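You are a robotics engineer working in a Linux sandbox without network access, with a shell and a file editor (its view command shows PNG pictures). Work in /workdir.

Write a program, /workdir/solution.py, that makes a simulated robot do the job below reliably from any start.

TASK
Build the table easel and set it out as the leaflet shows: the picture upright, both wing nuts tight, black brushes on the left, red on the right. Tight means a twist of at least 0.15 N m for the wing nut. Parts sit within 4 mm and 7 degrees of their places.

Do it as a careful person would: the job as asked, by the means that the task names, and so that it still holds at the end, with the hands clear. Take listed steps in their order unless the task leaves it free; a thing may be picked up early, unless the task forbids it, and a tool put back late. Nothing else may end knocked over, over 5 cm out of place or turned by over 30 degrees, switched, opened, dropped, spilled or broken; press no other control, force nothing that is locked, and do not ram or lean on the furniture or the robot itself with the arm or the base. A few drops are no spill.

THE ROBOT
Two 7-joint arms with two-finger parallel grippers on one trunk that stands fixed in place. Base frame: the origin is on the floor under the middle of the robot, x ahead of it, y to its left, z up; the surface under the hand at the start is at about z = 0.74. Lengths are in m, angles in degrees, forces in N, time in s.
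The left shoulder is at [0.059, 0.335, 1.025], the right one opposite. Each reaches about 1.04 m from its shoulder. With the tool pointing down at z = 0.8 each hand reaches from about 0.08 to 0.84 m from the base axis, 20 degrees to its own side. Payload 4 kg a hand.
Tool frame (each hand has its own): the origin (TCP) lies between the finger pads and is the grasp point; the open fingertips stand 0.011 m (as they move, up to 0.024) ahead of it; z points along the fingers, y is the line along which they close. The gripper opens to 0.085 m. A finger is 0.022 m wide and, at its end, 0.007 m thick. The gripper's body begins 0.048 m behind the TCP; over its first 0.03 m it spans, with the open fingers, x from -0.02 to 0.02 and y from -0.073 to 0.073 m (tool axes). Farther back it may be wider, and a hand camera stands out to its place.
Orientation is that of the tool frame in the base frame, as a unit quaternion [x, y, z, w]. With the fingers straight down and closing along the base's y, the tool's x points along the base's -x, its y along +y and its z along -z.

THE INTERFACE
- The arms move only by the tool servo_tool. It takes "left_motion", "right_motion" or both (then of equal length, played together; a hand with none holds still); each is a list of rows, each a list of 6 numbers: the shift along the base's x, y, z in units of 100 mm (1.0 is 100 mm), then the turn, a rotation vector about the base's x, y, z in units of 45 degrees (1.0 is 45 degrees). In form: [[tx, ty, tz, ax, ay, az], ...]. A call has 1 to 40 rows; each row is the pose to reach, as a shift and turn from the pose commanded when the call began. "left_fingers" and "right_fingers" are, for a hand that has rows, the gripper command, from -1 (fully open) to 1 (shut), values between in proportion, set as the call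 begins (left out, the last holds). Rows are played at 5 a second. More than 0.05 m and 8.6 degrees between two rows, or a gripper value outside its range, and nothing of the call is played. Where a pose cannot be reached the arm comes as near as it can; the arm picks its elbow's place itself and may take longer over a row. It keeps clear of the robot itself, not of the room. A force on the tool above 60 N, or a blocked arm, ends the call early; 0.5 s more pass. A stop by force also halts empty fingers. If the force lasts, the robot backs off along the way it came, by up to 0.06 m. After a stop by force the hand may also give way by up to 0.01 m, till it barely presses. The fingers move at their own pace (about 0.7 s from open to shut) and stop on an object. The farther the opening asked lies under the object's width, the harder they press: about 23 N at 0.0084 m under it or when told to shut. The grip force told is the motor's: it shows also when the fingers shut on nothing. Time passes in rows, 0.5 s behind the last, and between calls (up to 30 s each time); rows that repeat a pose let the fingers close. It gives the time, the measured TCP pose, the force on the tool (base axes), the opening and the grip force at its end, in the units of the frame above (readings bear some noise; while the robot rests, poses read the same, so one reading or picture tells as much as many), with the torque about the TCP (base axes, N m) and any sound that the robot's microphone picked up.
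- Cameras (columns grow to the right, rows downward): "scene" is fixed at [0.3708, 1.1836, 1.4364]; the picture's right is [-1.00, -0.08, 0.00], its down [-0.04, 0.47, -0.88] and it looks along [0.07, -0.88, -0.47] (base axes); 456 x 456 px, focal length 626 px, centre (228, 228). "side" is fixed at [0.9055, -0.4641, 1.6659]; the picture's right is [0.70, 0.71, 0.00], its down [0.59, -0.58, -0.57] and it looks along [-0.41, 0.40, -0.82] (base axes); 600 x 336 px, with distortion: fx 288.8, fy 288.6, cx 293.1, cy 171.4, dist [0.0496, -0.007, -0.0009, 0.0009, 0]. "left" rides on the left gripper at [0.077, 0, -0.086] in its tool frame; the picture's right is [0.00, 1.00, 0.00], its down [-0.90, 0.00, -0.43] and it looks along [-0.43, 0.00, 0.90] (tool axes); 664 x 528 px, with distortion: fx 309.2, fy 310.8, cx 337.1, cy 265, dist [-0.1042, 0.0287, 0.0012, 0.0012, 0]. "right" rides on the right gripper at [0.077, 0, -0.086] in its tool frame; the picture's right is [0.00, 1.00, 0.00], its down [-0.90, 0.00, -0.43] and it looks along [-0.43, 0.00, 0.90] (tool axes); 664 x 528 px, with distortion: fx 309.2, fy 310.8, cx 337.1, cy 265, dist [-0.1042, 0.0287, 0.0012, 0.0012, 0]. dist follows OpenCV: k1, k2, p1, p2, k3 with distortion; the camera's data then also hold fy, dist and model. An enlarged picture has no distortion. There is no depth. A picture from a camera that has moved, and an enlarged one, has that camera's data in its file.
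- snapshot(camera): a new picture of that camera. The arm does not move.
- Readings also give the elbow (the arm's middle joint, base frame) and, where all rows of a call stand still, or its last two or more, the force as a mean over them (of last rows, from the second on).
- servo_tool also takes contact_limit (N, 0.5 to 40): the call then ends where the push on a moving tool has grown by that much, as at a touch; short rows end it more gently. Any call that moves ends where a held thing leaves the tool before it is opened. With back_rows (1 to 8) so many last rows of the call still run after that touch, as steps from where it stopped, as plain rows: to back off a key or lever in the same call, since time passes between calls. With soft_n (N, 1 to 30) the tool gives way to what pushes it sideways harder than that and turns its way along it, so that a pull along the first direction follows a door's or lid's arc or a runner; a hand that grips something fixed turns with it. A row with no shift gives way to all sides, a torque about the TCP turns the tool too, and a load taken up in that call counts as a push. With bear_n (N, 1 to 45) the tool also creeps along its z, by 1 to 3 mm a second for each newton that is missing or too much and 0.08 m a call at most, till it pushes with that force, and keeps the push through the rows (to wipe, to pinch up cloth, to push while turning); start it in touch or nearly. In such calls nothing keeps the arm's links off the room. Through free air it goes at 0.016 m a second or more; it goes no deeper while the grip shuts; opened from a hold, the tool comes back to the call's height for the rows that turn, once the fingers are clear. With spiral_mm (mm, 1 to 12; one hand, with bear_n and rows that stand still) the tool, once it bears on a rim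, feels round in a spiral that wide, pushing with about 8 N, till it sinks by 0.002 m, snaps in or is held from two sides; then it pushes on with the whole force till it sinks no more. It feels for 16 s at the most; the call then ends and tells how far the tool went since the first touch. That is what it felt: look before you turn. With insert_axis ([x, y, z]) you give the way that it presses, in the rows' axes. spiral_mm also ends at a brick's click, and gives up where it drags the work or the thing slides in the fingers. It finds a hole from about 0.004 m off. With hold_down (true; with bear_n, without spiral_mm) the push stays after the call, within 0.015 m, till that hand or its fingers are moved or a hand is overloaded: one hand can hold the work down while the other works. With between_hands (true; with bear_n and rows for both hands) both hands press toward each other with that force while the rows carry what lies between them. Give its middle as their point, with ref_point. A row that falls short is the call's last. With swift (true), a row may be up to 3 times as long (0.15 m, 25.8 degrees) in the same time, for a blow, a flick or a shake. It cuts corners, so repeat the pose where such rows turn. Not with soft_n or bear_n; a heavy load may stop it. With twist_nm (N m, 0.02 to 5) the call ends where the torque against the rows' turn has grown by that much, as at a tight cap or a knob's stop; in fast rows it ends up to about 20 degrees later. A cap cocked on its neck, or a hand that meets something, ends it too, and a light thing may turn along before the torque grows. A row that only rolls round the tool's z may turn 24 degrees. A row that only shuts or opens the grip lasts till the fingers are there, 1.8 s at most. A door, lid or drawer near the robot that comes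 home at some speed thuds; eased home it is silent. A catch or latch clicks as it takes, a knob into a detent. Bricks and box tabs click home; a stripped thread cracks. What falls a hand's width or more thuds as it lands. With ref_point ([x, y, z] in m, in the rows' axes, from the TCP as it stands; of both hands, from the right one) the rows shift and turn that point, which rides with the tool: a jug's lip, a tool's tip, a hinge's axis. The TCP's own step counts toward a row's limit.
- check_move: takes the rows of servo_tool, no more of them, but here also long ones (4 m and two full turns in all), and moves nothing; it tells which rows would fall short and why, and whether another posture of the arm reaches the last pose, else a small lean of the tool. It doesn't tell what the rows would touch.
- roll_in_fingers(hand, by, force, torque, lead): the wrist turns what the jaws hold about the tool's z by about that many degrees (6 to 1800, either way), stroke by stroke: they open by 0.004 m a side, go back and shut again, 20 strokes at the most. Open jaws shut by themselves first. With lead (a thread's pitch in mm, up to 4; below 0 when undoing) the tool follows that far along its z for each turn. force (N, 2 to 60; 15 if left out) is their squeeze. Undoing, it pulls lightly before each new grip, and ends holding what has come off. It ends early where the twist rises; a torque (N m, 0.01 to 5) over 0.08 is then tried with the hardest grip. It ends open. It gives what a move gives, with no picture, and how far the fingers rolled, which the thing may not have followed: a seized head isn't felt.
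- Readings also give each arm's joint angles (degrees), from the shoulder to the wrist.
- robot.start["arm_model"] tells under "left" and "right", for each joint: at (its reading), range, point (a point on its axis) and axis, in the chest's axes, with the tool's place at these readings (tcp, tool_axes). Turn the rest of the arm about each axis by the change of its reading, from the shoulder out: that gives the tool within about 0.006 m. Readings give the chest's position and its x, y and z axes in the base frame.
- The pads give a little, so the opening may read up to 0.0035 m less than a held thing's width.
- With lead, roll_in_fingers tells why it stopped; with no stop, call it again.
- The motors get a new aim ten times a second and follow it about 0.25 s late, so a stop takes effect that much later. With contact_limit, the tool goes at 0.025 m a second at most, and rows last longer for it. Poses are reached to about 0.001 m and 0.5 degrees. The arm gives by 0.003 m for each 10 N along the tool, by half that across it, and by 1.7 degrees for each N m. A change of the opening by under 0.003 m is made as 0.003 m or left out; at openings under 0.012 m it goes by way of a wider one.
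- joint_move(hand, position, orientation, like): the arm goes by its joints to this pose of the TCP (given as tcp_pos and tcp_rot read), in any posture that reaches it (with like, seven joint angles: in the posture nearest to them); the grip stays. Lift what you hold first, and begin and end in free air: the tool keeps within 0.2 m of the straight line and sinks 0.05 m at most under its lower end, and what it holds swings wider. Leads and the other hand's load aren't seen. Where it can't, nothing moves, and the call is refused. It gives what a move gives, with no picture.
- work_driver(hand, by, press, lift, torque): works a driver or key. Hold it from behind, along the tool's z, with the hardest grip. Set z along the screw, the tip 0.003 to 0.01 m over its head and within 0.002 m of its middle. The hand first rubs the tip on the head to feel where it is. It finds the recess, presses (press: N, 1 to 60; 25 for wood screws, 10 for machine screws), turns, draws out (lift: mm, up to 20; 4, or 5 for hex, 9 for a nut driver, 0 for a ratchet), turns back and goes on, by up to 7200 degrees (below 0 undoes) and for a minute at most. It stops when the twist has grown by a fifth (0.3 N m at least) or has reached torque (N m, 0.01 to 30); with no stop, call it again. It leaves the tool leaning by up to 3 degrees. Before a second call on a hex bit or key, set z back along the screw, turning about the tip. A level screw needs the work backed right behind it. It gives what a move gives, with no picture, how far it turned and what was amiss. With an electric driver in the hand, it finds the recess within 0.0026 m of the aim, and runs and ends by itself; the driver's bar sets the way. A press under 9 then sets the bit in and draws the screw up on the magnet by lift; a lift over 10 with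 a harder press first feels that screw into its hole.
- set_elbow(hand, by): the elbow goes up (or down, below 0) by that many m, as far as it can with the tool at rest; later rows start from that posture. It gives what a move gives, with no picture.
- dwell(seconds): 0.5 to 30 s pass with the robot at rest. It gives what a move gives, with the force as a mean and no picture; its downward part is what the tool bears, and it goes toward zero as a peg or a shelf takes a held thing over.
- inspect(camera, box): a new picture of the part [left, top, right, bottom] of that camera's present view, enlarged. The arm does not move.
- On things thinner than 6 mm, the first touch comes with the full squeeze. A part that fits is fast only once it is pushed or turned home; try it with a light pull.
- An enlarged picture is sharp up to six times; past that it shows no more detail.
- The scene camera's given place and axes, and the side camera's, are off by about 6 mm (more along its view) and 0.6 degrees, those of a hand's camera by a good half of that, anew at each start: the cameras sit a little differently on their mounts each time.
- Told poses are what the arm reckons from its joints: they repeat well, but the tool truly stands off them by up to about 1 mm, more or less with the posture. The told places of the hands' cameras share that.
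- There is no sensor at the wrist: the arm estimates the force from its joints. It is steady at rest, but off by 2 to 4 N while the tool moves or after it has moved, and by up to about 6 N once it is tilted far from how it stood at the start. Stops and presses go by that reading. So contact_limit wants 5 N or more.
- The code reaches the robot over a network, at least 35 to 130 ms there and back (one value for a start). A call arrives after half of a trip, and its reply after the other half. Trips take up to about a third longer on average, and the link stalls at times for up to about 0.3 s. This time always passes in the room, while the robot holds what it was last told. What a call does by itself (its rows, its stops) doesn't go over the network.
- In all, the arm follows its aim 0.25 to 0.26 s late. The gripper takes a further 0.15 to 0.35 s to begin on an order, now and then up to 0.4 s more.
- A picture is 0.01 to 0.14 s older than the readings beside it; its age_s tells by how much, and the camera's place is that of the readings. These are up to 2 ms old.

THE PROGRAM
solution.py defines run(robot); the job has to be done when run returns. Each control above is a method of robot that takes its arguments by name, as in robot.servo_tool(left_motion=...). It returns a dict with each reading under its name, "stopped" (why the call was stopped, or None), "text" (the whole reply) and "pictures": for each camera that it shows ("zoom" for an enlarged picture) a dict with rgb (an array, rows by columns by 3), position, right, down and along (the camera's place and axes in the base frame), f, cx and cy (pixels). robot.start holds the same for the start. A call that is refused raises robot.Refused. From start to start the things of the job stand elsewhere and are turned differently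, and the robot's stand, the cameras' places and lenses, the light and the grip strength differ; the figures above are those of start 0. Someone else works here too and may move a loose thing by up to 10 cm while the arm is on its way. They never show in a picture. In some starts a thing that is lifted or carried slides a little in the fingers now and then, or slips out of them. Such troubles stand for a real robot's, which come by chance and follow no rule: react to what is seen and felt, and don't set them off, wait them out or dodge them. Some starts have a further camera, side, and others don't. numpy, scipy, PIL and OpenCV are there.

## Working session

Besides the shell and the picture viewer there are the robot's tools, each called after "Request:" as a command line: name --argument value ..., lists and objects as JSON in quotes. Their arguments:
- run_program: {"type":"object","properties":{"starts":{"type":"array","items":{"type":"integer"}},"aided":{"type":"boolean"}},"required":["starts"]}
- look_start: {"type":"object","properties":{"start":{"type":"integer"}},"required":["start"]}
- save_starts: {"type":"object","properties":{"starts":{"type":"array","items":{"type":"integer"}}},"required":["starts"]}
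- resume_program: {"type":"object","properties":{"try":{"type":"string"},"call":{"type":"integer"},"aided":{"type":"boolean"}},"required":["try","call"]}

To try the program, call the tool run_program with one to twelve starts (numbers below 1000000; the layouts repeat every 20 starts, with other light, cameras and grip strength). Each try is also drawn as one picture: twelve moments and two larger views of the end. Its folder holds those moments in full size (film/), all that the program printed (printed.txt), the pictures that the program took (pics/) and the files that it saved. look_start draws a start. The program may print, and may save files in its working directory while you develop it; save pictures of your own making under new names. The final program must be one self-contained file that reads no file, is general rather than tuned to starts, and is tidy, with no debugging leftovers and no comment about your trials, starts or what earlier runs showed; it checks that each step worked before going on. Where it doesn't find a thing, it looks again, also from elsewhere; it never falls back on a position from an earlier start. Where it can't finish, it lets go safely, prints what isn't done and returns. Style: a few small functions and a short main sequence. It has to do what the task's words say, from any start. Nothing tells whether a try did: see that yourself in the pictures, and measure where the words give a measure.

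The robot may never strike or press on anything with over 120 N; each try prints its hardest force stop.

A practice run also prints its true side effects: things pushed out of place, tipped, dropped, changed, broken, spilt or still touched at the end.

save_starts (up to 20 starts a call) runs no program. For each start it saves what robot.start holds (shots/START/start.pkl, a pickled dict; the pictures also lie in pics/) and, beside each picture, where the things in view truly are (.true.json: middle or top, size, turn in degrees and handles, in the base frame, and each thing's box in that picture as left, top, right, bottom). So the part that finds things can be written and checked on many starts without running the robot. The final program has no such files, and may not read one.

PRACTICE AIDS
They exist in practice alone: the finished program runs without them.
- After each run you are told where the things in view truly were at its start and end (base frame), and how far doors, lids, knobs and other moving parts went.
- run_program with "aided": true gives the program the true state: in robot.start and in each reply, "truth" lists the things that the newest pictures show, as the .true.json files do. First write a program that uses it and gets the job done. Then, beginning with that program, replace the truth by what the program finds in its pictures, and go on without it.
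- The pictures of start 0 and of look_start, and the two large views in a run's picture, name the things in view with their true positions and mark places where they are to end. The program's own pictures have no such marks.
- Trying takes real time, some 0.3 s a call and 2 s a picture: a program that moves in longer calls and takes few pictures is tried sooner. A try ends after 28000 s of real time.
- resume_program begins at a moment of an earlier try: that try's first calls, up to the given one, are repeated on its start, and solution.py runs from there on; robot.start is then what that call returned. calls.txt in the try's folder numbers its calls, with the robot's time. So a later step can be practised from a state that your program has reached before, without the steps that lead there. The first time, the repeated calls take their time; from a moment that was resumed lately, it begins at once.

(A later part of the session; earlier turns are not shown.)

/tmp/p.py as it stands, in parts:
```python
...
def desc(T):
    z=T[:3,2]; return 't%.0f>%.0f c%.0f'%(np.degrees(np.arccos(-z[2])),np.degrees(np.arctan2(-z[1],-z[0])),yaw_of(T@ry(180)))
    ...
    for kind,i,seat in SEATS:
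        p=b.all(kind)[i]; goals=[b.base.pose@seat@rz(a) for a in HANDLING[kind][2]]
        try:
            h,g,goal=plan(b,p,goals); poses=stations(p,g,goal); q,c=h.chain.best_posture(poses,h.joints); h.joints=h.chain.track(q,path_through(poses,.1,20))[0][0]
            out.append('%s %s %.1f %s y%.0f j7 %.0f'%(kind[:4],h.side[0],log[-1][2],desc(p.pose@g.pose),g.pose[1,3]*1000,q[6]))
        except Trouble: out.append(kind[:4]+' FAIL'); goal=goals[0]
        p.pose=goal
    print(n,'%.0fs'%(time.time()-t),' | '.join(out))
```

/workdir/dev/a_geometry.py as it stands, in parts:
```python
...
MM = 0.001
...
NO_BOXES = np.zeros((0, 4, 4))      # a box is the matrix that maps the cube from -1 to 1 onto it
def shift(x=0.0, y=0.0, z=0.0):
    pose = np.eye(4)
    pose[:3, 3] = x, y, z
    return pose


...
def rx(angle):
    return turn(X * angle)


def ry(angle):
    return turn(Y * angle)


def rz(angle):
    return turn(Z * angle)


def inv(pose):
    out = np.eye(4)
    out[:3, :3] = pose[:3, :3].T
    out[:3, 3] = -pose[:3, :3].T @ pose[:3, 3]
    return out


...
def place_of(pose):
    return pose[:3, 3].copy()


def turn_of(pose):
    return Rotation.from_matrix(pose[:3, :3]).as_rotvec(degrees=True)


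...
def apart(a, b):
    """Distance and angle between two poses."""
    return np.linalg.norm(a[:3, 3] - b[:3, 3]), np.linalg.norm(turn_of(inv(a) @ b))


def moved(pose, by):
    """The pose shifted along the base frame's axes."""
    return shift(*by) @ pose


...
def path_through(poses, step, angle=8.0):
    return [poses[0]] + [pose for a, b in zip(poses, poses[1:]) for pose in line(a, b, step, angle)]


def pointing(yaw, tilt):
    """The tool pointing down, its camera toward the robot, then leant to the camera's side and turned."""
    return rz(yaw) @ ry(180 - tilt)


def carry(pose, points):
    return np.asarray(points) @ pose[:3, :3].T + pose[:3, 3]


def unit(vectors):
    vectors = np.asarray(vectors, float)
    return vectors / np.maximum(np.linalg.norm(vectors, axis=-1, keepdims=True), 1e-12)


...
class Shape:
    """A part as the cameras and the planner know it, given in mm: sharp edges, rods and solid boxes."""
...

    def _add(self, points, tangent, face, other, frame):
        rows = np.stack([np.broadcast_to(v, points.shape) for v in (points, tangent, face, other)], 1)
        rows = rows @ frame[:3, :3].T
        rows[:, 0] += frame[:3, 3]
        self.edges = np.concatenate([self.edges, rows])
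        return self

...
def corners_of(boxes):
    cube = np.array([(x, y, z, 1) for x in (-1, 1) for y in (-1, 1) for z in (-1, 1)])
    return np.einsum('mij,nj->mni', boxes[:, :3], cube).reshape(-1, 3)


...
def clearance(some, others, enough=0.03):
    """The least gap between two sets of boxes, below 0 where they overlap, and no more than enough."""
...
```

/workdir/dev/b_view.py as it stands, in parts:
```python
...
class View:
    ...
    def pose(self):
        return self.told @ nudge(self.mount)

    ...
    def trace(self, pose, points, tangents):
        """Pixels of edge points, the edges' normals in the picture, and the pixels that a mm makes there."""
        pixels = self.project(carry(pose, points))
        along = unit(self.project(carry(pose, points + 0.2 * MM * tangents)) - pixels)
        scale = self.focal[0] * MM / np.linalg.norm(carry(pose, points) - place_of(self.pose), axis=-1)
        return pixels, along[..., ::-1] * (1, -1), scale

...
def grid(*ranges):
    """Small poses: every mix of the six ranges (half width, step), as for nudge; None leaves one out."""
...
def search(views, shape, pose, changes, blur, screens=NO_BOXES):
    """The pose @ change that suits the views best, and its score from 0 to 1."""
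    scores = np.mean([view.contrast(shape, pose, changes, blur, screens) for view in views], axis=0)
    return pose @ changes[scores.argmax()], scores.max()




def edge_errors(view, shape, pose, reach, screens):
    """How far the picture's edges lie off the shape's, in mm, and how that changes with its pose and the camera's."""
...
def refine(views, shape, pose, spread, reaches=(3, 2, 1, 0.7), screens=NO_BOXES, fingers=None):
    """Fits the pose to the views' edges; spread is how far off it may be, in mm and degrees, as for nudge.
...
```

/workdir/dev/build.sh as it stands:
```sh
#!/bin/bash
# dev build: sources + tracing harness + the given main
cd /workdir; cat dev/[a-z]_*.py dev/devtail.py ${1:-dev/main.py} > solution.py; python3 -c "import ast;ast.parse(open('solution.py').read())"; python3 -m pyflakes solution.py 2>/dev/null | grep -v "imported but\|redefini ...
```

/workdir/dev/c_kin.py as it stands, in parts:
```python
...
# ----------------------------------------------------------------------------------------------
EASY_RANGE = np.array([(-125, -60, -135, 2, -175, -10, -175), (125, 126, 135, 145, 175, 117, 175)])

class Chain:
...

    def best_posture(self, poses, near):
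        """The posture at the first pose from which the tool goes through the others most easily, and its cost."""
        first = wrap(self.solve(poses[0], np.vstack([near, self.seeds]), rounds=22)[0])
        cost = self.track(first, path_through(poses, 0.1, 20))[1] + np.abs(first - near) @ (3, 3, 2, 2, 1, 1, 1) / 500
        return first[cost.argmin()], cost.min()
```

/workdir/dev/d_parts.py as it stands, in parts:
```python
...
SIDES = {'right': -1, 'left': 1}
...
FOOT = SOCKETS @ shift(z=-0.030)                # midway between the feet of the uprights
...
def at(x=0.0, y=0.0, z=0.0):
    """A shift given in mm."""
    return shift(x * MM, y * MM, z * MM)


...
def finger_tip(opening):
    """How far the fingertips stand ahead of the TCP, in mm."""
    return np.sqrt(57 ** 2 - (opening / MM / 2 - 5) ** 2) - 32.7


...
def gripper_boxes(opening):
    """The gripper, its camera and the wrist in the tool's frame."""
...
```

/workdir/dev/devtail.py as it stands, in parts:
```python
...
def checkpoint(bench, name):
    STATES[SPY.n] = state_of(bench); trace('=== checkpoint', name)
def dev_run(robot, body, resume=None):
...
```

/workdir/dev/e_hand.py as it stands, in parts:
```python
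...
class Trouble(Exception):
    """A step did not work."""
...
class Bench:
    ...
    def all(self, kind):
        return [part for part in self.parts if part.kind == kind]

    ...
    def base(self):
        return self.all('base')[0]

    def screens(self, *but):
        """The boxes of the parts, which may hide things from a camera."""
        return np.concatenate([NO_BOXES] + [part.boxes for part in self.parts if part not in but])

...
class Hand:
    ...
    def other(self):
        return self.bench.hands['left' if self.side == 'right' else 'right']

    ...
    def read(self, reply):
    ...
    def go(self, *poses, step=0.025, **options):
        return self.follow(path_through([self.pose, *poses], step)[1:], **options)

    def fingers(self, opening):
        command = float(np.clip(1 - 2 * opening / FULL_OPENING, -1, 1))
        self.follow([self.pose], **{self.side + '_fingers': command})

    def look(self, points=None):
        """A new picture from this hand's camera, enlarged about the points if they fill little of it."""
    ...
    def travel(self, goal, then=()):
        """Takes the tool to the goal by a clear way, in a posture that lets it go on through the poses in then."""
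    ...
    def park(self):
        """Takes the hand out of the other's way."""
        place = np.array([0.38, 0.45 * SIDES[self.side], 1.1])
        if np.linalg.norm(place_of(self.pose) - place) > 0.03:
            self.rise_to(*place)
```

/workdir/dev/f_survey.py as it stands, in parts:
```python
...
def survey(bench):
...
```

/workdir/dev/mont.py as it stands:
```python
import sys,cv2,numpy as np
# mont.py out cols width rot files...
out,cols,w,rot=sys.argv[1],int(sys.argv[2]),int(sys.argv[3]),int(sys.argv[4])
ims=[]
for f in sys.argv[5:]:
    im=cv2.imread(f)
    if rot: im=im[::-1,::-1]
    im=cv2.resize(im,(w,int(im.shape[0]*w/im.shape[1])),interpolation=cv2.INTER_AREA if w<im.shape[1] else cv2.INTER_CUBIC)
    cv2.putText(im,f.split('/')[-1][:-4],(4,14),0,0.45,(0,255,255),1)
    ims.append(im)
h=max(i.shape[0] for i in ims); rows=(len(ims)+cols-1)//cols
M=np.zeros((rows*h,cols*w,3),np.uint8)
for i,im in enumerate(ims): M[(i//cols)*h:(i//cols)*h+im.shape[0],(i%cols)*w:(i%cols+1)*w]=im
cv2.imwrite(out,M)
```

View /tmp/a.png

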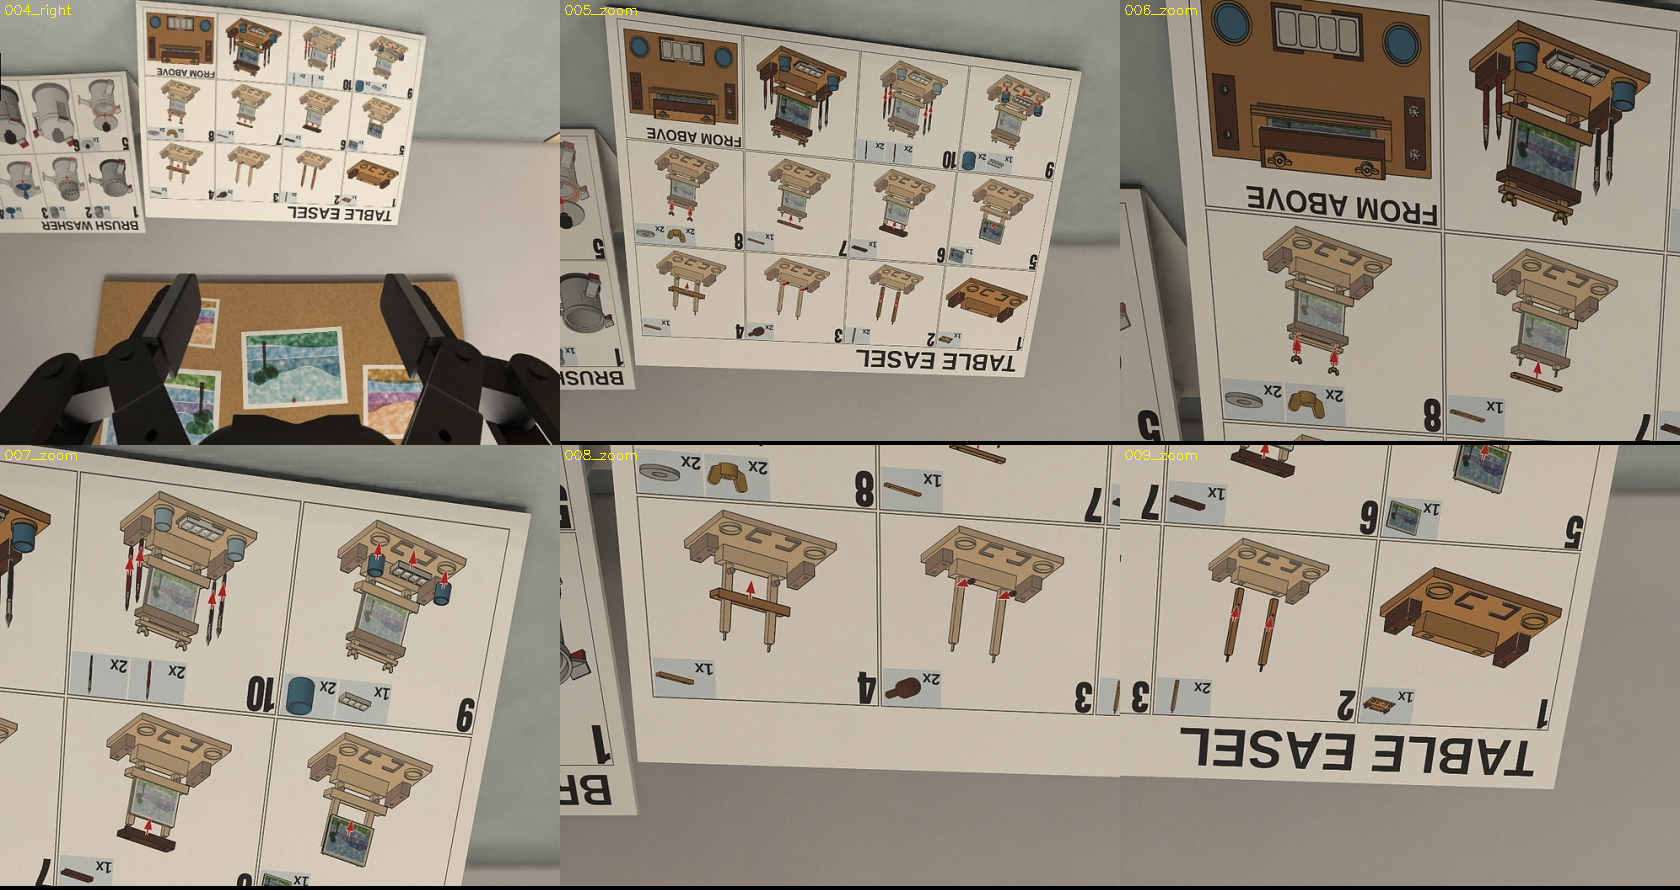

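View /tmp/b.png

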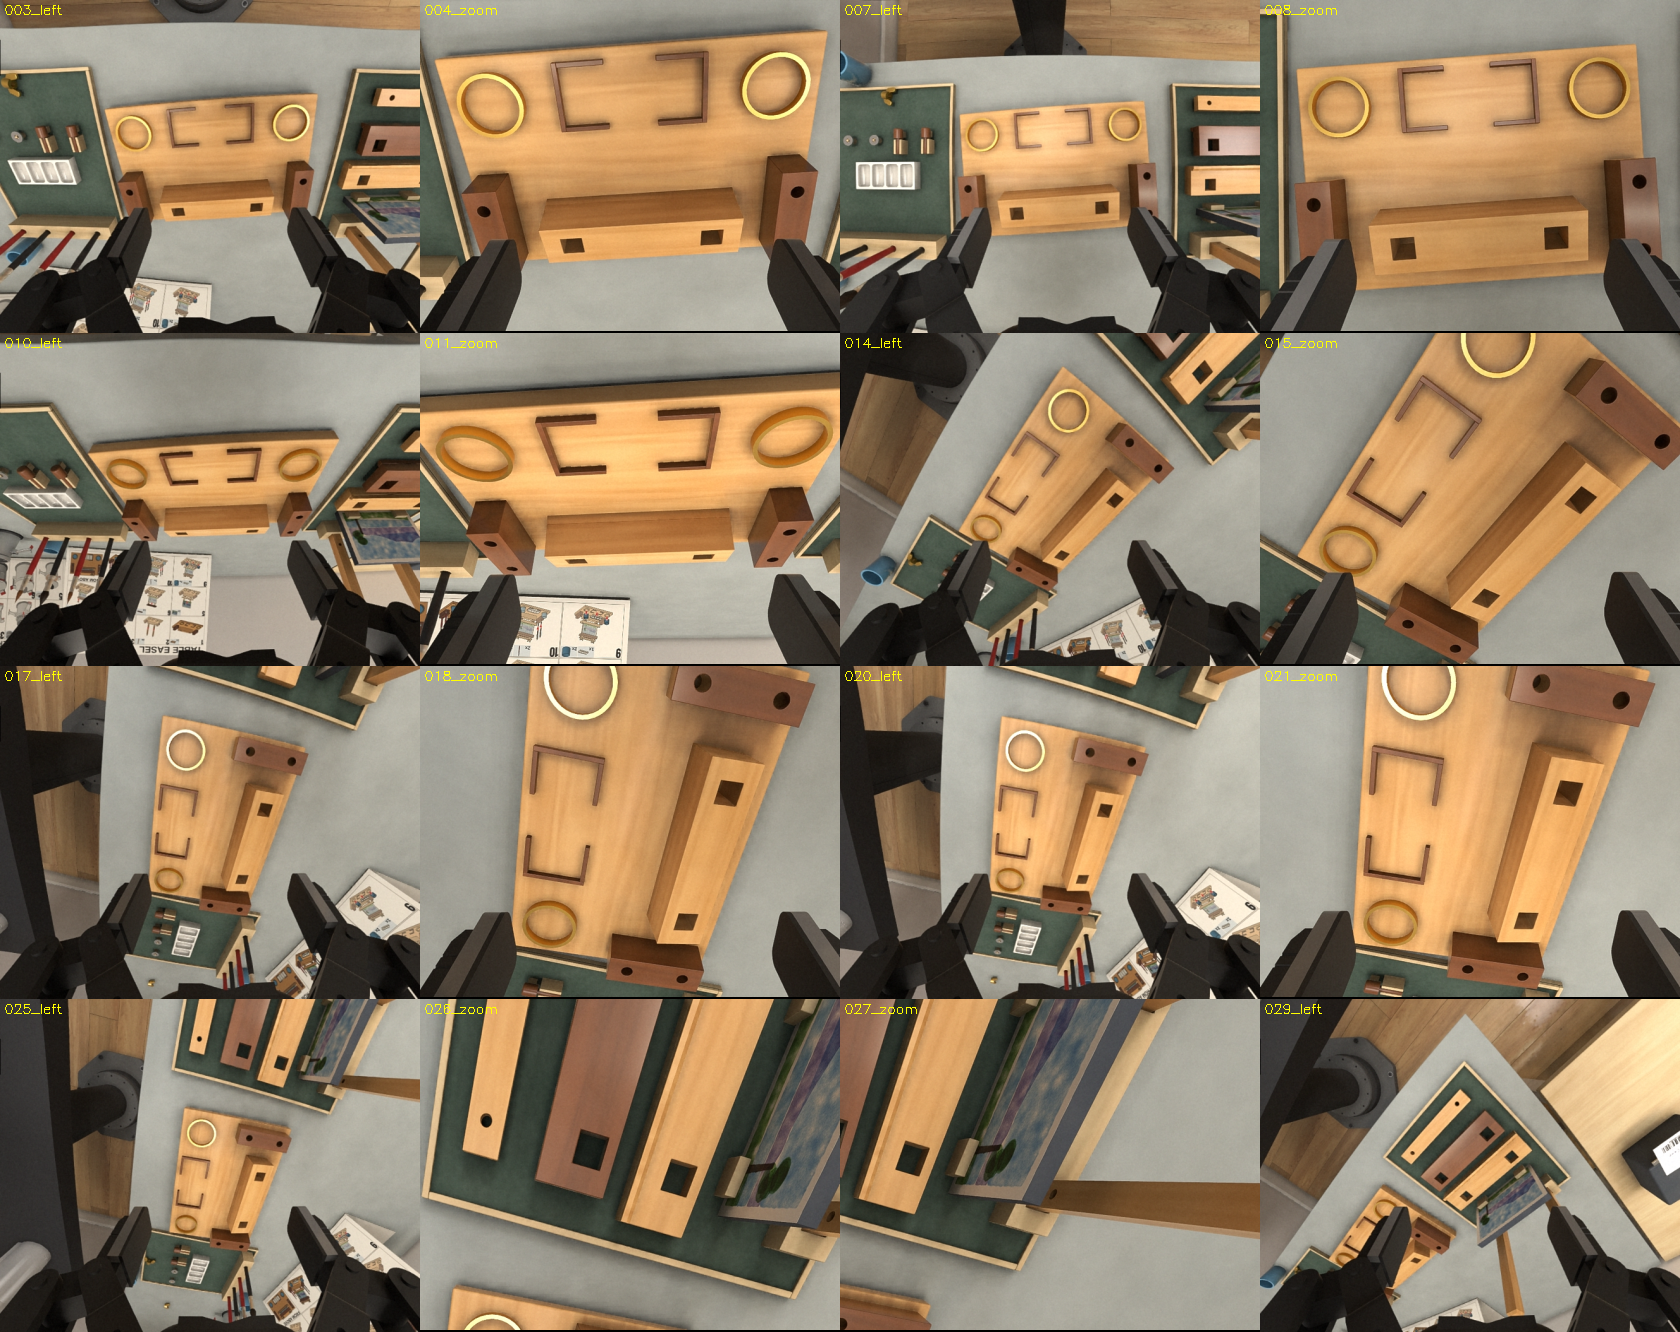

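```bash
cd /workdir; python3 dev/mont.py /tmp/b.png 4 420 0 $(ls runs/005_start0/pics/*.png | grep -v 000_ | tail -n +36 | head -28 | awk 'NR%2==0 || 1' | grep zoom | head -16)
```

```text
(no output)
```

View /tmp/b.png

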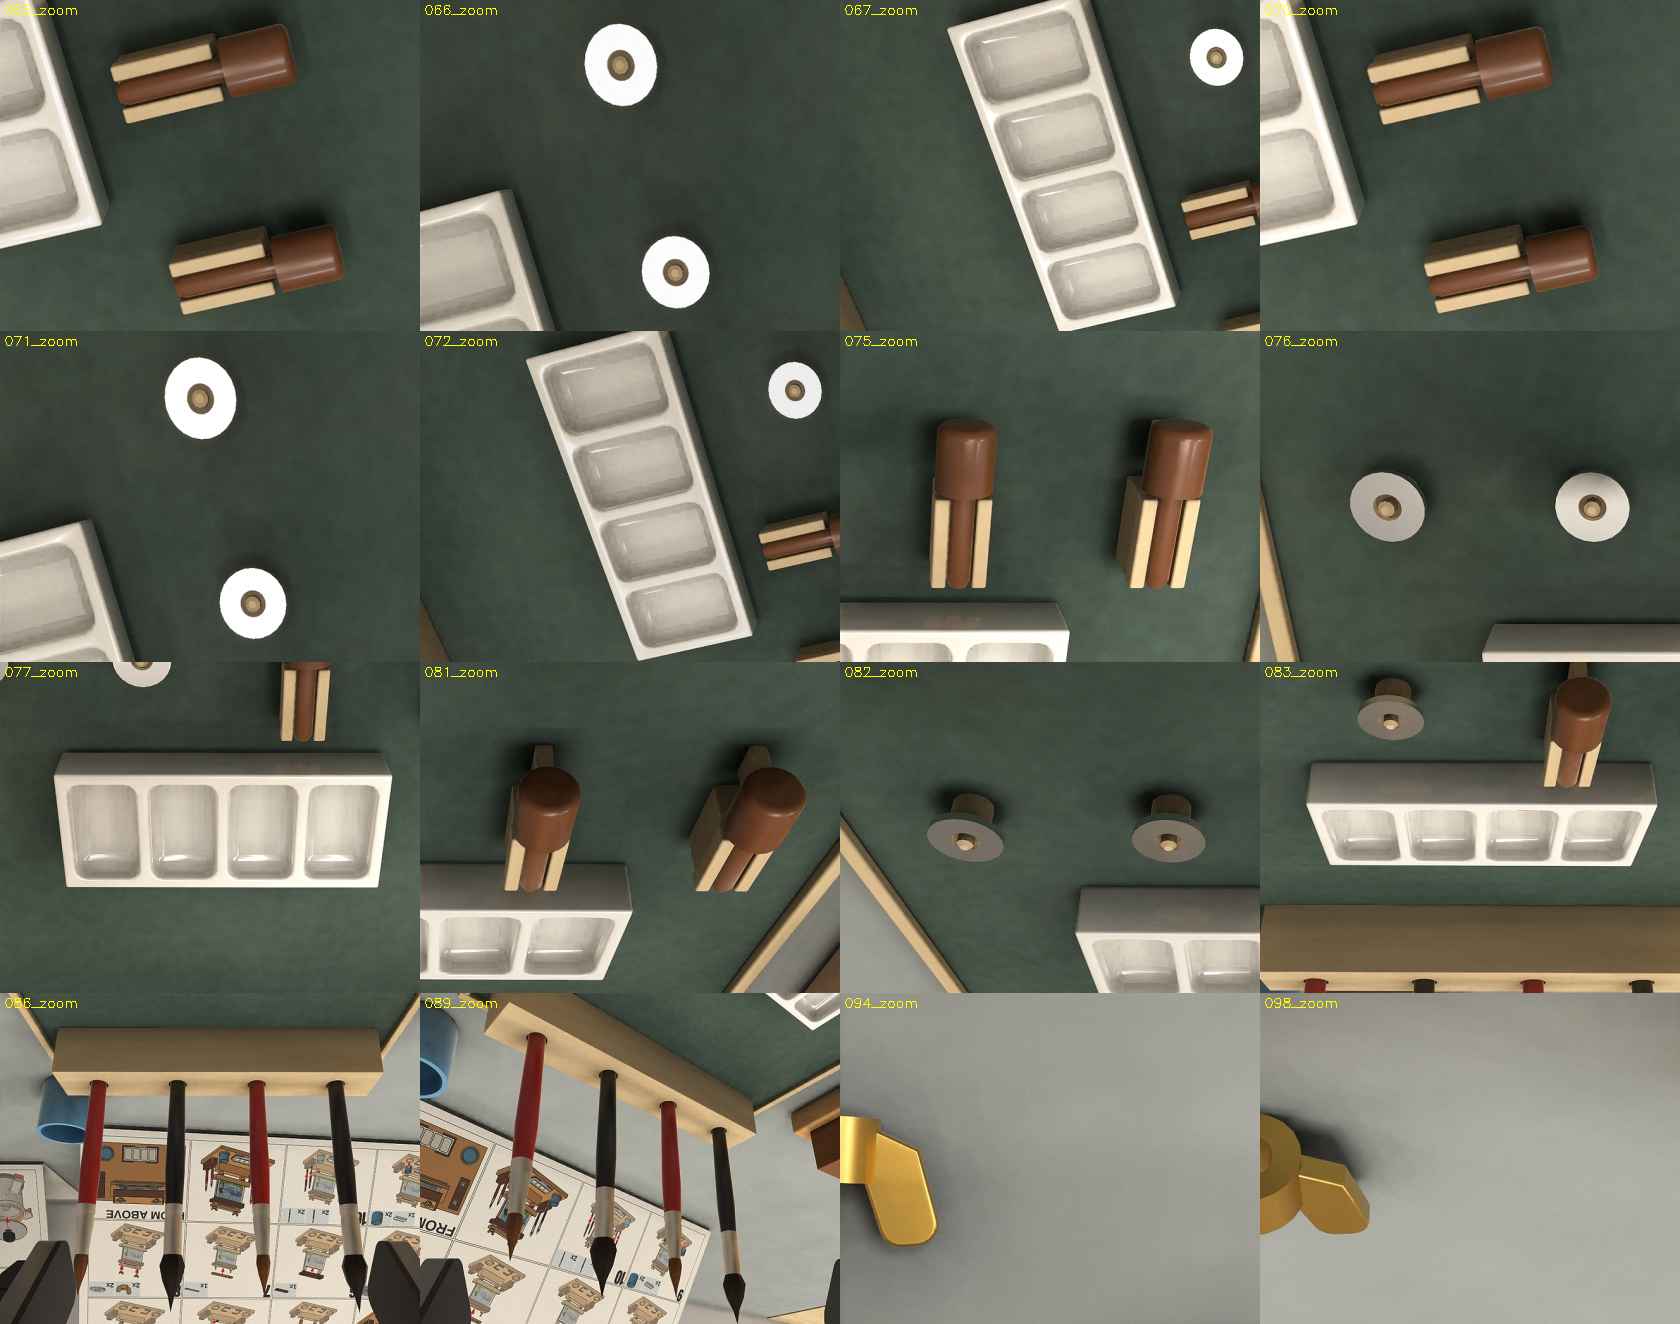

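```bash
cd /workdir; python3 - <<'EOF'
import re
p='dev/a_geometry.py'; s=open(p).read()
s=s.replace('''    def _add(self, points, tangent, face, other, frame):''','''    def include(self, other, frame):
        """Takes in another shape that stands at that pose."""
        self._add(*other.edges.transpose(1, 0, 2), frame)
        self.rods += [(carry(frame, middles), frame[:3, :3] @ axis, radii) for middles, axis, radii in other.rods]
        self.boxes = np.concatenate([self.boxes, frame @ other.boxes])
        return self

    def _add(self, points, tangent, face, other, frame):''')
open(p,'w').write(s)
p='dev/b_view.py'; s=open(p).read()
s=s.replace("scores.max()\n\n\n\n\n","scores.max()\n\n\n")
s+='''

def relocate(views, shape, pose, spread, changes, screens=NO_BOXES):
    """Like refine, but it also tries whether the shape has made one of the changes."""
    near = refine(views, shape, pose, spread, screens=screens)
    far = refine(views, shape, search(views, shape, pose, changes, 1.2, screens)[0], spread, (2, 1, 0.7), screens)
    return far if far[1] > near[1] + 0.08 else near
'''
open(p,'w').write(s)
EOF
cat > dev/g_grips.py <<'EOF'


# ----------------------------------------------------------------------------------------------
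# Choosing grips
# ----------------------------------------------------------------------------------------------
class Grip:
    """The tool's pose in a part's frame. The pads lie about the point and reach under mm below it."""

    def __init__(self, point, yaw, tilt, width, under, cost=0.0, play=14, roll=0):
        sine, cosine = np.sin(np.radians(max(abs(tilt), 0.01))), np.cos(np.radians(tilt))
        behind = under * sine / cosine
        ahead = min(under * cosine / sine, 22 / cosine - behind)
        way = 1 if tilt >= 0 else -1
        corner = at(*point) @ rz(yaw) @ rx(roll) @ at(way * (behind - ahead) / 2, 0, -under)
        self.pose = corner @ pointing(0, tilt) @ at(-11 * way, 0, -finger_tip(width * MM))
        self.width, self.open, self.cost = width * MM, (width + play) * MM, cost


def slat_grips(width, height, unders, end, middle=True, play=10):
    """Across a slat, at its middle or, leaning outward, at either end."""
    grips = [Grip((0, 0, height), yaw, tilt, width, under, abs(tilt) / 60 - under / 30, play)
             for yaw in (-90, 90) for tilt in (0, -20, 20, -35, 35) for under in unders if middle]
    return grips + [Grip((0, side * end, height), -90 * side * np.sign(tilt), tilt, width, under,
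                         0.5 + abs(tilt) / 100 - under / 30, play)
                    for side in (-1, 1) for tilt in (38, 48, 58, -55, -62) for under in unders]


class Handling:
    """How a kind of part is handled, in mm and in its own frame.

    It is lifted by lift and taken home by step, but let go drop short of its seat. turns are the poses,
    from its seat, in which it may be put in."""

    def __init__(self, grips, lift, step, turns=(np.eye(4),), drop=0.0):
        self.grips, self.lift, self.turns, self.drop = grips, lift * MM, turns, drop * MM
        self.way, self.depth = unit(step), np.linalg.norm(step) * MM

    def short_of(self, seat, distance):
        return seat @ shift(*-distance * self.way)


ROUND = range(-180, 180, 30)
SPINS = [rz(angle) for angle in ROUND]
HANDLING = {
    'upright': Handling([Grip((0, 0, height), 0, tilt, 18, 14, abs(tilt - 50) / 40 + height / 200, 20)
                         for height in (125, 145) for tilt in (42, 50, 58)], 45, (0, 0, -30)),
    'peg': Handling([Grip((-18, 0, 0), 0, tilt, 14, 8, abs(tilt - 40) / 60 + abs(roll) / 40, 10, roll)
                     for tilt in (15, 24, 33, 42) for roll in (0, -20, 20)],
                    25, (26, 0, 0), [rx(angle) for angle in range(-60, 61, 15)]),
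    'ledge': Handling(slat_grips(48, 9, (7.5,), 82, middle=False, play=6), 40, (0, 0, -148)),
    'picture': Handling([Grip((0, y, 95), yaw, tilt, 12, 10, abs(tilt) / 60 + abs(y) / 60, 12)
                         for yaw in (-90, 90) for tilt in (0, -15, 15, -28, 28) for y in (0, -22, 22)],
                        45, (0, 0, -12), [at(-6) @ ry(-lean) @ at(6) for lean in (1, 5, 9)]),
    'clamp bar': Handling(slat_grips(48, 7, (5.5, 11), 70), 35, (0, 0, -27)),
    'head rail': Handling(slat_grips(24, 5, (3.5, 9), 62), 30, (0, 0, -21)),
    'washer': Handling([Grip((0, 0, 1), yaw, tilt, 18, 3.5, abs(tilt) / 60, 10)
                        for yaw in ROUND for tilt in (0, -20, 20, -35, 35)], 25, (0, 0, -11), SPINS, 3.5),
    'palette': Handling([Grip((0, 0, 9), yaw, tilt, 46, 6, abs(tilt) / 60, 10)
                         for yaw in (-90, 90) for tilt in (0, -15, 15, -30, 30)], 30, (0, 0, -6), [rz(0), rz(180)]),
    'pot': Handling([Grip((0, 0, 30), yaw, tilt, 44, 14, abs(tilt) / 80)
                     for yaw in ROUND for tilt in (0, -25, 25, -45, 45)], 50, (0, 0, -10), SPINS),
    'brush': Handling([Grip((0, 0, 95), yaw, tilt, 10.4, 12, abs(tilt - 50) / 40)
                       for yaw in ROUND for tilt in (42, 50, 58)], 50, (0, 0, -35), SPINS),
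}
HOVER = 0.010       # the gap before a seat's mouth at which a part is lined up
READY = 0.06        # how far the fingers stand back from a part before they take it


def crowding(poses, opening, obstacles):
    """A cost for how near to things the gripper comes at the poses."""
    gripper = gripper_boxes(round(opening, 3))
    tips = min(clearance(pose @ gripper[[0, 1, 5, 6]], obstacles, 0.004) for pose in poses)
    body = min(clearance(pose @ np.delete(gripper, [0, 1, 5, 6], axis=0), obstacles, 0.015) for pose in poses)
    return np.inf if tips < 0.4 * MM or body < 2 * MM else (0.004 - tips) * 100 + (0.015 - body) * 80


def stations(part, grip, goal):
    """The tool's poses from before the part is taken to after it is let go."""
    how = HANDLING[part.kind]
    taken, placed = part.pose @ grip.pose, how.short_of(goal, how.drop) @ grip.pose
    hovering = how.short_of(goal, how.depth + HOVER) @ grip.pose
    return [taken @ shift(z=-READY), taken, moved(taken, how.lift * Z), hovering, placed, placed @ shift(z=-0.04)]


def plan(bench, part, seat, grips=None, sides=SIDES):
    """The best hand and grip for taking the part to its seat, and the turn that it is put in with."""
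    obstacles = np.concatenate([bench.screens(part), bench.table, bench.clutter])
    turns, options = HANDLING[part.kind].turns, []
    for grip in grips or HANDLING[part.kind].grips:
        if clearance(grip.pose @ gripper_boxes(round(grip.width, 3))[10:], part.shape.boxes) < 2 * MM:
            continue
        taking = grip.cost + crowding(stations(part, grip, seat)[:2], grip.open, obstacles)
        taking += crowding([part.pose @ grip.pose], grip.width, obstacles)
        for turned in turns if np.isfinite(taking) else ():
            poses = stations(part, grip, seat @ turned)
            swing = apart(seat @ turned, part.pose)[1] / 150
            if swing > 0.8 and len(turns) > 3:
                continue
            placing = crowding(path_through(poses[3:], 0.05), grip.width + 8 * MM, obstacles)
            for side in sides:
                across = max(0, (bench.base.pose[1, 3] - part.pose[1, 3]) * SIDES[side]) * 6
                options.append((taking + placing + swing + across, side, grip, turned, poses))
    best = (np.inf,)
    for cost, side, grip, turned, poses in sorted(options, key=lambda option: option[0]):
        if cost >= best[0] - 0.2:
            break
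        hand = bench.hands[side]
        if hand.chain.may_reach(poses):
            best = min(best, (cost + hand.chain.best_posture(poses, hand.joints)[1], hand, grip, turned), key=lambda option: option[0])
    if not np.isfinite(best[0]):
        raise Trouble(f'no grip on the {part.kind} is within reach')
    trace('plan', part.kind, best[0], best[1].side, best[2].pose, best[3])
    return best[1:]
EOF
python3 - <<'EOF'
p='/workdir/dev/c_kin.py'; s=open(p).read()
s=s.replace('''    def best_posture(self, poses, near):''','''    def may_reach(self, poses):
        """A quick test: is the wrist neither too near to the shoulder nor too far from it?"""
        distances = np.linalg.norm(np.array([carry(pose, -WRIST * Z) for pose in poses]) - self.points[1], axis=1)
        return 0.25 < distances.min() and distances.max() < 0.735

    def best_posture(self, poses, near):''')
s=s.replace('''EASY_RANGE =''','''WRIST = 0.3095      # how far the wrist lies behind the TCP
EASY_RANGE =''')
open(p,'w').write(s)
p='/tmp/p.py'; s=open(p).read()
s=s.replace("goals=[b.base.pose@seat@rz(a) for a in HANDLING[kind][2]]","S=b.base.pose@seat")
s=s.replace("h,g,goal=plan(b,p,goals); poses","h,g,tn=plan(b,p,S); goal=S@tn; poses").replace("goal=goals[0]","goal=S")
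s=s.replace("'%s %s %.1f %s y%.0f j7 %.0f'%(kind[:4],h.side[0],log[-1][2],desc(p.pose@g.pose),g.pose[1,3]*1000,q[6])","'%s %s %.1f %s/%s'%(kind[:4],h.side[0],log[-1][2],desc(p.pose@g.pose),desc(goal@g.pose))").replace("p.pose=goal","p.pose=S")
open(p,'w').write(s)
EOF
cp /tmp/p.py dev/plantest.py; python3 - <<'EOF'
import pickle
S=pickle.load(open('/workdir/shots/0/start.pkl','rb')); print(S['arm_model']['right']); print(S.keys())
EOF
(python3 /tmp/p.py 0 2 8 & python3 /tmp/p.py 12 9 16; wait)
```

```text
{'at': [-16.19, 14.99, -48.48, 86.69, 11.21, 83.29, 147.39], 'range': [[-175.0, 175.0], [-126.0, 126.0], [-175.0, 175.0], [2.0, 145.0], [-175.0, 175.0], [-117.0, 117.0], [-175.0, 175.0]], 'point': [[0.06, -0.33, -0.1284], [0.0585, -0.3352, 0.0], [0.109, -0.3565, 0.2032], [0.158, -0.3663, 0.4077], [0.3291, -0.2493, 0.3849], [0.4176, -0.1925, 0.3726], [0.4177, -0.1921, 0.2052]], 'axis': [[0.0, 0.0, 1.0], [0.2788, 0.9604, 0.0], [-0.2483, 0.0721, -0.966], [-0.5098, 0.8382, 0.1936], [-0.8366, -0.5355, 0.1154], [-0.539, 0.8423, 0.0004], [-0.0009, -0.0011, 1.0]], 'slides': [False, False, False, False, False, False, False], 'tcp': [0.4178, -0.192, 0.0631], 'tool_axes': [[-1.0, -0.0001, -0.0009], [-0.0001, 1.0, 0.0011], [0.0009, 0.0011, -1.0]]}
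dict_keys(['stopped', 'text', 'time', 'left_tcp_pos', 'left_tcp_rot', 'left_ft_force', 'left_ft_torque', 'left_opening', 'left_gripper_force', 'left_joint angles', 'left_elbow', 'right_tcp_pos', 'right_tcp_rot', 'right_ft_force', 'right_ft_torque', 'right_opening', 'right_gripper_force', 'right_joint angles', 'right_elbow', 'chest position', 'chest axes', 'pictures', 'arm_model'])
0 23s upri l 1.6 t42>-179 c1/t31>-176 c4 | upri l 1.7 t42>-179 c1/t31>-176 c4 | peg r 2.1 t15>-180 c0/t29>-97 c-3 | peg r 2.0 t15>-180 c0/t29>-97 c-3 | ledg l 3.1 t38>91 c-89/t39>80 c-82 | pict l 0.2 t0>91 c-89/t2>4 c-86 | clam l 0.9 t20>91 c-89/t23>66 c-84 | head l 1.1 t20>91 c-89/t23>66 c-84 | wash r 1.6 t35>-90 c-90/t31>-100 c-119 | wash r 1.5 t20>-120 c-120/t17>-84 c-118 | pale r 1.0 t0>90 c-90/t0>94 c-86 | pot r 1.5 t25>-60 c-60/t25>-86 c-86 | pot r 1.1 t0>30 c-150/t0>34 c-146 | brus l 2.9 t42>150 c-30/t42>154 c-26 | brus r 2.4 t50>-180 c0/t50>-146 c34 | brus r 1.0 t42>-180 c0/t42>-146 c34 | brus r 0.4 t50>150 c-30/t50>154 c-26
2 19s upri l 2.5 t50>179 c-1/t39>-179 c1 | upri l 1.7 t50>179 c-1/t39>-179 c1 | peg r 3.2 t15>-180 c0/t29>-100 c-6 | peg r 2.1 t15>-180 c0/t29>-100 c-6 | ledg l 3.4 t55>89 c89/t56>83 c97 | pict l 1.5 t28>89 c89/t28>87 c91 | clam l 1.8 t55>89 c89/t56>83 c97 | head l 2.0 t55>89 c89/t56>83 c97 | wash r 1.6 t35>-90 c-90/t31>-103 c-122 | wash r 1.4 t20>-150 c-150/t12>-122 c-150 | pale r 0.9 t0>90 c-90/t0>91 c-89 | pot r 1.0 t0>90 c-90/t0>91 c-89 | pot FAIL | brus r 1.9 t58>150 c-30/t58>-179 c1 | brus r 1.8 t50>-180 c0/t50>-179 c1 | brus r 0.8 t50>150 c-30/t50>-149 c31 | brus r 0.4 t50>150 c-30/t50>151 c-29
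8 26s upri l 4.2 t42>-180 c0/t31>174 c-6 | upri l 2.8 t42>-180 c0/t31>174 c-6 | peg r 2.7 t15>-180 c0/t29>-107 c-13 | peg r 2.7 t25>128 c3/t25>-108 c-12 | ledg l 2.8 t38>90 c-90/t39>70 c-92 | pict l 0.4 t0>90 c-90/t2>-6 c-96 | clam l 0.9 t20>90 c-90/t23>56 c-94 | head l 1.3 t35>90 c-90/t36>69 c-93 | wash r 1.7 t35>-60 c-60/t36>-81 c-99 | wash r 1.7 t20>-60 c-60/t23>-68 c-98 | pale r 1.5 t15>-90 c-90/t15>-96 c-96 | pot r 1.5 t25>-60 c-60/t25>-96 c-96 | pot r 1.2 t25>-30 c150/t25>-36 c144 | brus l 2.4 t42>60 c-120/t42>54 c-126 | brus r 3.9 t42>-180 c0/t42>-156 c24 | brus r 1.2 t42>150 c-30/t42>-156 c24 | brus r 0.6 t42>150 c-30/t42>174 c-6
12 36s upri l 2.4 t42>-179 c1/t31>176 c-4 | upri r 7.3 t42>-179 c1/t31>176 c-4 | peg l 6.1 t25>126 c1/t20>100 c1 | peg l 7.9 t25>126 c1/t20>100 c1 | ledg l 3.1 t55>91 c91/t56>78 c92 | pict l 0.7 t15>91 c91/t15>79 c86 | clam l 1.2 t0>-89 c91/t11>-4 c86 | head r 3.0 t20>-89 c-89/t23>-66 c-96 | wash r 1.5 t20>-62 c-62/t27>-44 c-66 | wash r 1.6 t20>-62 c-62/t27>-44 c-66 | pale r 1.6 t15>88 c-92/t15>86 c-94 | pot r 0.6 t0>0 c-180/t0>-4 c176 | pot l 1.5 t25>120 c120/t25>86 c86 | brus r 2.7 t42>58 c-122/t42>146 c-34 | brus FAIL | brus r 2.6 t42>58 c-122/t42>-34 c146 | brus r 0.9 t50>-92 c88/t50>-94 c86
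9 21s upri l 1.8 t42>-179 c1/t31>175 c-5 | upri l 1.7 t50>-179 c1/t39>175 c-5 | peg r 2.5 t24>-180 c0/t31>-124 c-14 | peg r 1.8 t15>-180 c0/t29>-106 c-12 | ledg l 4.2 t55>91 c91/t56>77 c91 | pict l 0.7 t15>91 c91/t15>78 c85 | clam l 2.2 t55>91 c91/t56>77 c91 | head l 2.7 t62>91 c91/t63>79 c92 | wash r 1.6 t35>-120 c-120/t31>-109 c-128 | wash r 1.6 t20>-150 c-150/t12>-128 c-156 | pale r 1.2 t0>90 c-90/t0>85 c-95 | pot r 1.2 t25>-90 c-90/t25>-95 c-95 | pot r 0.6 t0>30 c-150/t0>25 c-155 | brus r 3.1 t50>150 c-30/t50>175 c-5 | brus r 2.1 t50>-180 c0/t50>-155 c25 | brus r 0.7 t50>-180 c0/t50>-155 c25 | brus r 0.2 t50>-180 c0/t50>175 c-5
16 25s upri l 4.0 t42>-180 c0/t31>-173 c7 | upri r 9.6 t50>-180 c0/t39>-173 c7 | peg l 5.7 t25>128 c3/t20>111 c12 | peg l 7.2 t25>128 c3/t20>111 c12 | ledg l 3.7 t55>90 c90/t56>89 c103 | pict l 0.6 t0>-90 c90/t2>7 c97 | clam l 1.9 t38>90 c-90/t39>83 c-79 | head l 2.5 t48>90 c-90/t49>87 c-78 | wash r 1.8 t20>-30 c-30/t23>-55 c-85 | wash r 1.6 t20>-60 c120/t23>-55 c95 | pale r 1.3 t0>-90 c90/t0>-83 c97 | pot r 1.6 t25>0 c-180/t25>-83 c97 | pot r 0.9 t0>-90 c90/t0>-83 c97 | brus r 2.7 t42>150 c-30/t42>157 c-23 | brus l 12.7 t58>-180 c0/t58>-173 c7 | brus r 4.1 t42>120 c-60/t42>-143 c37 | brus r 1.6 t42>120 c-60/t42>157 c-23
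```

```bash
cd /workdir; cat > dev/h_handling.py <<'EOF'


# ----------------------------------------------------------------------------------------------
# Taking a part and putting it in its seat
# ----------------------------------------------------------------------------------------------
def see_lying(hand, part, view):
    """Corrects the pose of a part that stands about where it was last seen. Gives the view's support."""
    old = part.pose
    part.pose, support = relocate([view], part.shape, part.pose, (2, 2, 0.4, 0.4, 0.4, 1.5),
                                  grid((6, 1), (6, 1), None, None, None, (3, 1)), hand.bench.screens(part))
    trace('lying', part.kind, inv(old) @ part.pose, support)
    return support


def see_held(hand, view):
    """Corrects how the load sits in the fingers. Gives the view's support."""
    shape = Shape().include(hand.load.shape, hand.hold)
    pose, support = relocate([view], shape, hand.pose, (1, 0.3, 1, 0.3, 1.5, 0.3),
                             grid((6, 1), None, (6, 1), None, (8, 1)), hand.bench.screens(hand.load))
    trace('held', hand.load.kind, inv(hand.pose) @ pose, support)
    hand.hold = inv(hand.pose) @ pose @ hand.hold
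    hand.load.pose = hand.pose @ hand.hold
    return support


def see_easel(hand, view):
    """Corrects the pose of the base and of all that is built on it. Gives the view's support."""
    bench = hand.bench
    built = [part for part in bench.parts if part.seat is not None]
    pose, support = refine([view], bench.base.shape, bench.base.pose, (1.5, 1.5, 0.5, 0.1, 0.1, 0.4), screens=bench.screens(bench.base))
    change = pose @ inv(bench.base.pose)
    trace('base', inv(bench.base.pose) @ pose, support)
    for part in [bench.base] + built:
        part.pose = change @ part.pose
    for part in built:
        if part.kind == 'upright':
            part.pose, seen = refine([view], part.shape, part.pose, (0.4, 0.4, 0.3, 0.6, 0.6, 0.5), screens=bench.screens(part))
            trace('  upright', inv(bench.base.pose @ part.seat) @ part.pose, seen)
    return support


def seat_of(bench, seat):
    """Where a seat of the base's frame is now. Those on the uprights go with the nearest one, or with both."""
    pose, local = bench.base.pose @ seat, carry(inv(FOOT), place_of(seat))
    uprights = [part for part in bench.all('upright') if part.seat is not None and part.seat[1, 3] * local[1] > -1e-4]
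    if abs(local[0]) > 0.02 or local[2] < 0.03 or not uprights:
        return pose
    ends = [carry(part.pose, local[2] * Z) - carry(bench.base.pose @ part.seat, local[2] * Z) for part in uprights]
    twist = np.degrees((ends[-1] - ends[0]) @ pose[:3, 0] / (uprights[0].seat[1, 3] - uprights[-1].seat[1, 3] + 1e-9))
    return moved(pose, np.mean(ends, axis=0)) @ rz(twist)


def take(hand, part, grip, then):
    """Takes the part with that grip and lifts it."""
    hand.fingers(grip.open)
    hand.travel(part.pose @ grip.pose @ shift(z=-READY), then)
    if see_lying(hand, part, hand.look(corners_of(part.boxes))) < 0.3:
        raise Trouble(f'the {part.kind} is not where it was')
    taken = part.pose @ grip.pose
    hand.go(taken @ shift(z=-0.03))
    if hand.go(taken, step=0.005, contact_limit=8):
        raise Trouble(f'the fingers met something on the way to the {part.kind}')
    hand.fingers(0)
    trace('gripped', hand.opening * 1000, grip.width * 1000, hand.force)
    if not -4.5 * MM < hand.opening - grip.width < 2 * MM:
        raise Trouble(f'the fingers missed the {part.kind}')
    hand.load, hand.hold = part, inv(hand.felt) @ part.pose
    hand.go(moved(hand.pose, HANDLING[part.kind].lift * Z), step=0.008)
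    trace('lifted', hand.opening * 1000, hand.force, hand.torque)


def line_up(hand, seat, turned, gap):
    """Brings the load before the mouth of its seat, by eye. Gives the load's pose at home."""
    how = HANDLING[hand.load.kind]
    for _ in range(4):
        view = hand.look()
        see_held(hand, view)
        see_easel(hand, view)
        goal = seat_of(hand.bench, seat) @ turned
        target = how.short_of(goal, how.depth + gap) @ inv(hand.hold)
        off = inv(target @ hand.hold) @ hand.load.pose
        trace('off', off)
        hand.go(target, step=0.005)
        if np.linalg.norm(np.cross(place_of(off), how.way)) < 0.6 * MM and np.linalg.norm(turn_of(off)) < 0.7:
            break
    return goal


def feed(hand, goal, short, step, limit):
    """Moves the load toward its goal till that much is left or it touches. Gives the way that is left."""
    how = HANDLING[hand.load.kind]
    stop = hand.go(how.short_of(goal, short) @ inv(hand.hold), step=step, contact_limit=limit)
    left = -place_of(inv(goal) @ hand.load.pose) @ how.way
    trace('feed', left * 1000, stop and 'stop', hand.force @ goal[:3, :3], hand.torque @ goal[:3, :3], inv(goal) @ hand.load.pose)
    return left


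def put_in(hand, seat, turned):
    """Puts the load in its seat."""
    part, how = hand.load, HANDLING[hand.load.kind]
    goal = line_up(hand, seat, turned, 4 * MM)
    mouth = max(how.depth - 4 * MM, how.drop)
    if feed(hand, goal, mouth, 0.7 * MM, 5) > mouth + 1.5 * MM:
        raise Trouble(f'the {part.kind} did not enter its seat')
    if mouth > how.drop + 4 * MM:
        feed(hand, goal, how.drop + 4 * MM, 3 * MM, 8)
    feed(hand, goal, how.drop or -2 * MM, 0.7 * MM, 5)


def let_go(hand, opening):
    hand.fingers(opening)
    hand.load = None
    hand.go(hand.pose @ shift(z=-0.02), step=0.005)
    hand.go(hand.pose @ shift(z=-0.04))


def fit(bench, part, seat):
    """Takes a part and puts it in a seat of the base's frame."""
    how = HANDLING[part.kind]
    hand, grip, turned = plan(bench, part, seat_of(bench, seat))
    hand.other.park()
    poses = stations(part, grip, seat_of(bench, seat) @ turned)
    take(hand, part, grip, poses[1:])
    hand.travel(poses[3] @ grip.pose.__class__.__array_priority__ if False else poses[3], poses[4:])
    checkpoint(bench, 'hover ' + part.kind)
    put_in(hand, seat, turned)
    let_go(hand, grip.width + 9 * MM)
    part.seat, part.pose = seat, seat_of(bench, seat) @ (turned if len(how.turns) != 3 else np.eye(4))
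    view = hand.look()
    see_easel(hand, view)
    pose, support = refine([view], part.shape, part.pose, (2, 2, 2, 1.5, 1.5, 1.5), screens=bench.screens(part))
    trace('seated', part.kind, inv(part.pose) @ pose, support)
    checkpoint(bench, 'done ' + part.kind)
EOF
sed -i 's/hand.travel(poses\[3\] @ grip.pose.__class__.__array_priority__ if False else poses\[3\], poses\[4:\])/hand.travel(poses[3], poses[4:])/' dev/h_handling.py
cat > dev/main.py <<'EOF'
SEATS=[('upright',0,FOOT@at(0,-60)),('upright',1,FOOT@at(0,60)),('peg',0,FOOT@at(-9,60,50)),('peg',1,FOOT@at(-9,-60,50)),('ledge',0,FOOT@at(-7,0,57)),('picture',0,FOOT@at(-15.5,0,73)),('clamp bar',0,FOOT@at(-7,0,178)),('head rail',0,FOOT@at(0,0,205)),('washer',0,FOOT@at(0,60,215)),('washer',1,FOOT@at(0,-60,215)),('palette',0,at(-62.2,0,18.4)),('brush',0,at(72,128.2,18.4)),('brush',2,at(18,128.2,18.4)),('brush',1,at(72,-128.2,18.4)),('brush',3,at(18,-128.2,18.4))]
def body(bench):
    if not bench.parts:
        survey(bench); checkpoint(bench,'survey')
    for kind,i,seat in SEATS[:4]:
        p=bench.all(kind)[i]
        if p.seat is None: fit(bench,p,seat)
def run(robot): dev_run(robot, body)
EOF
dev/build.sh
```

```text
(no output)
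```

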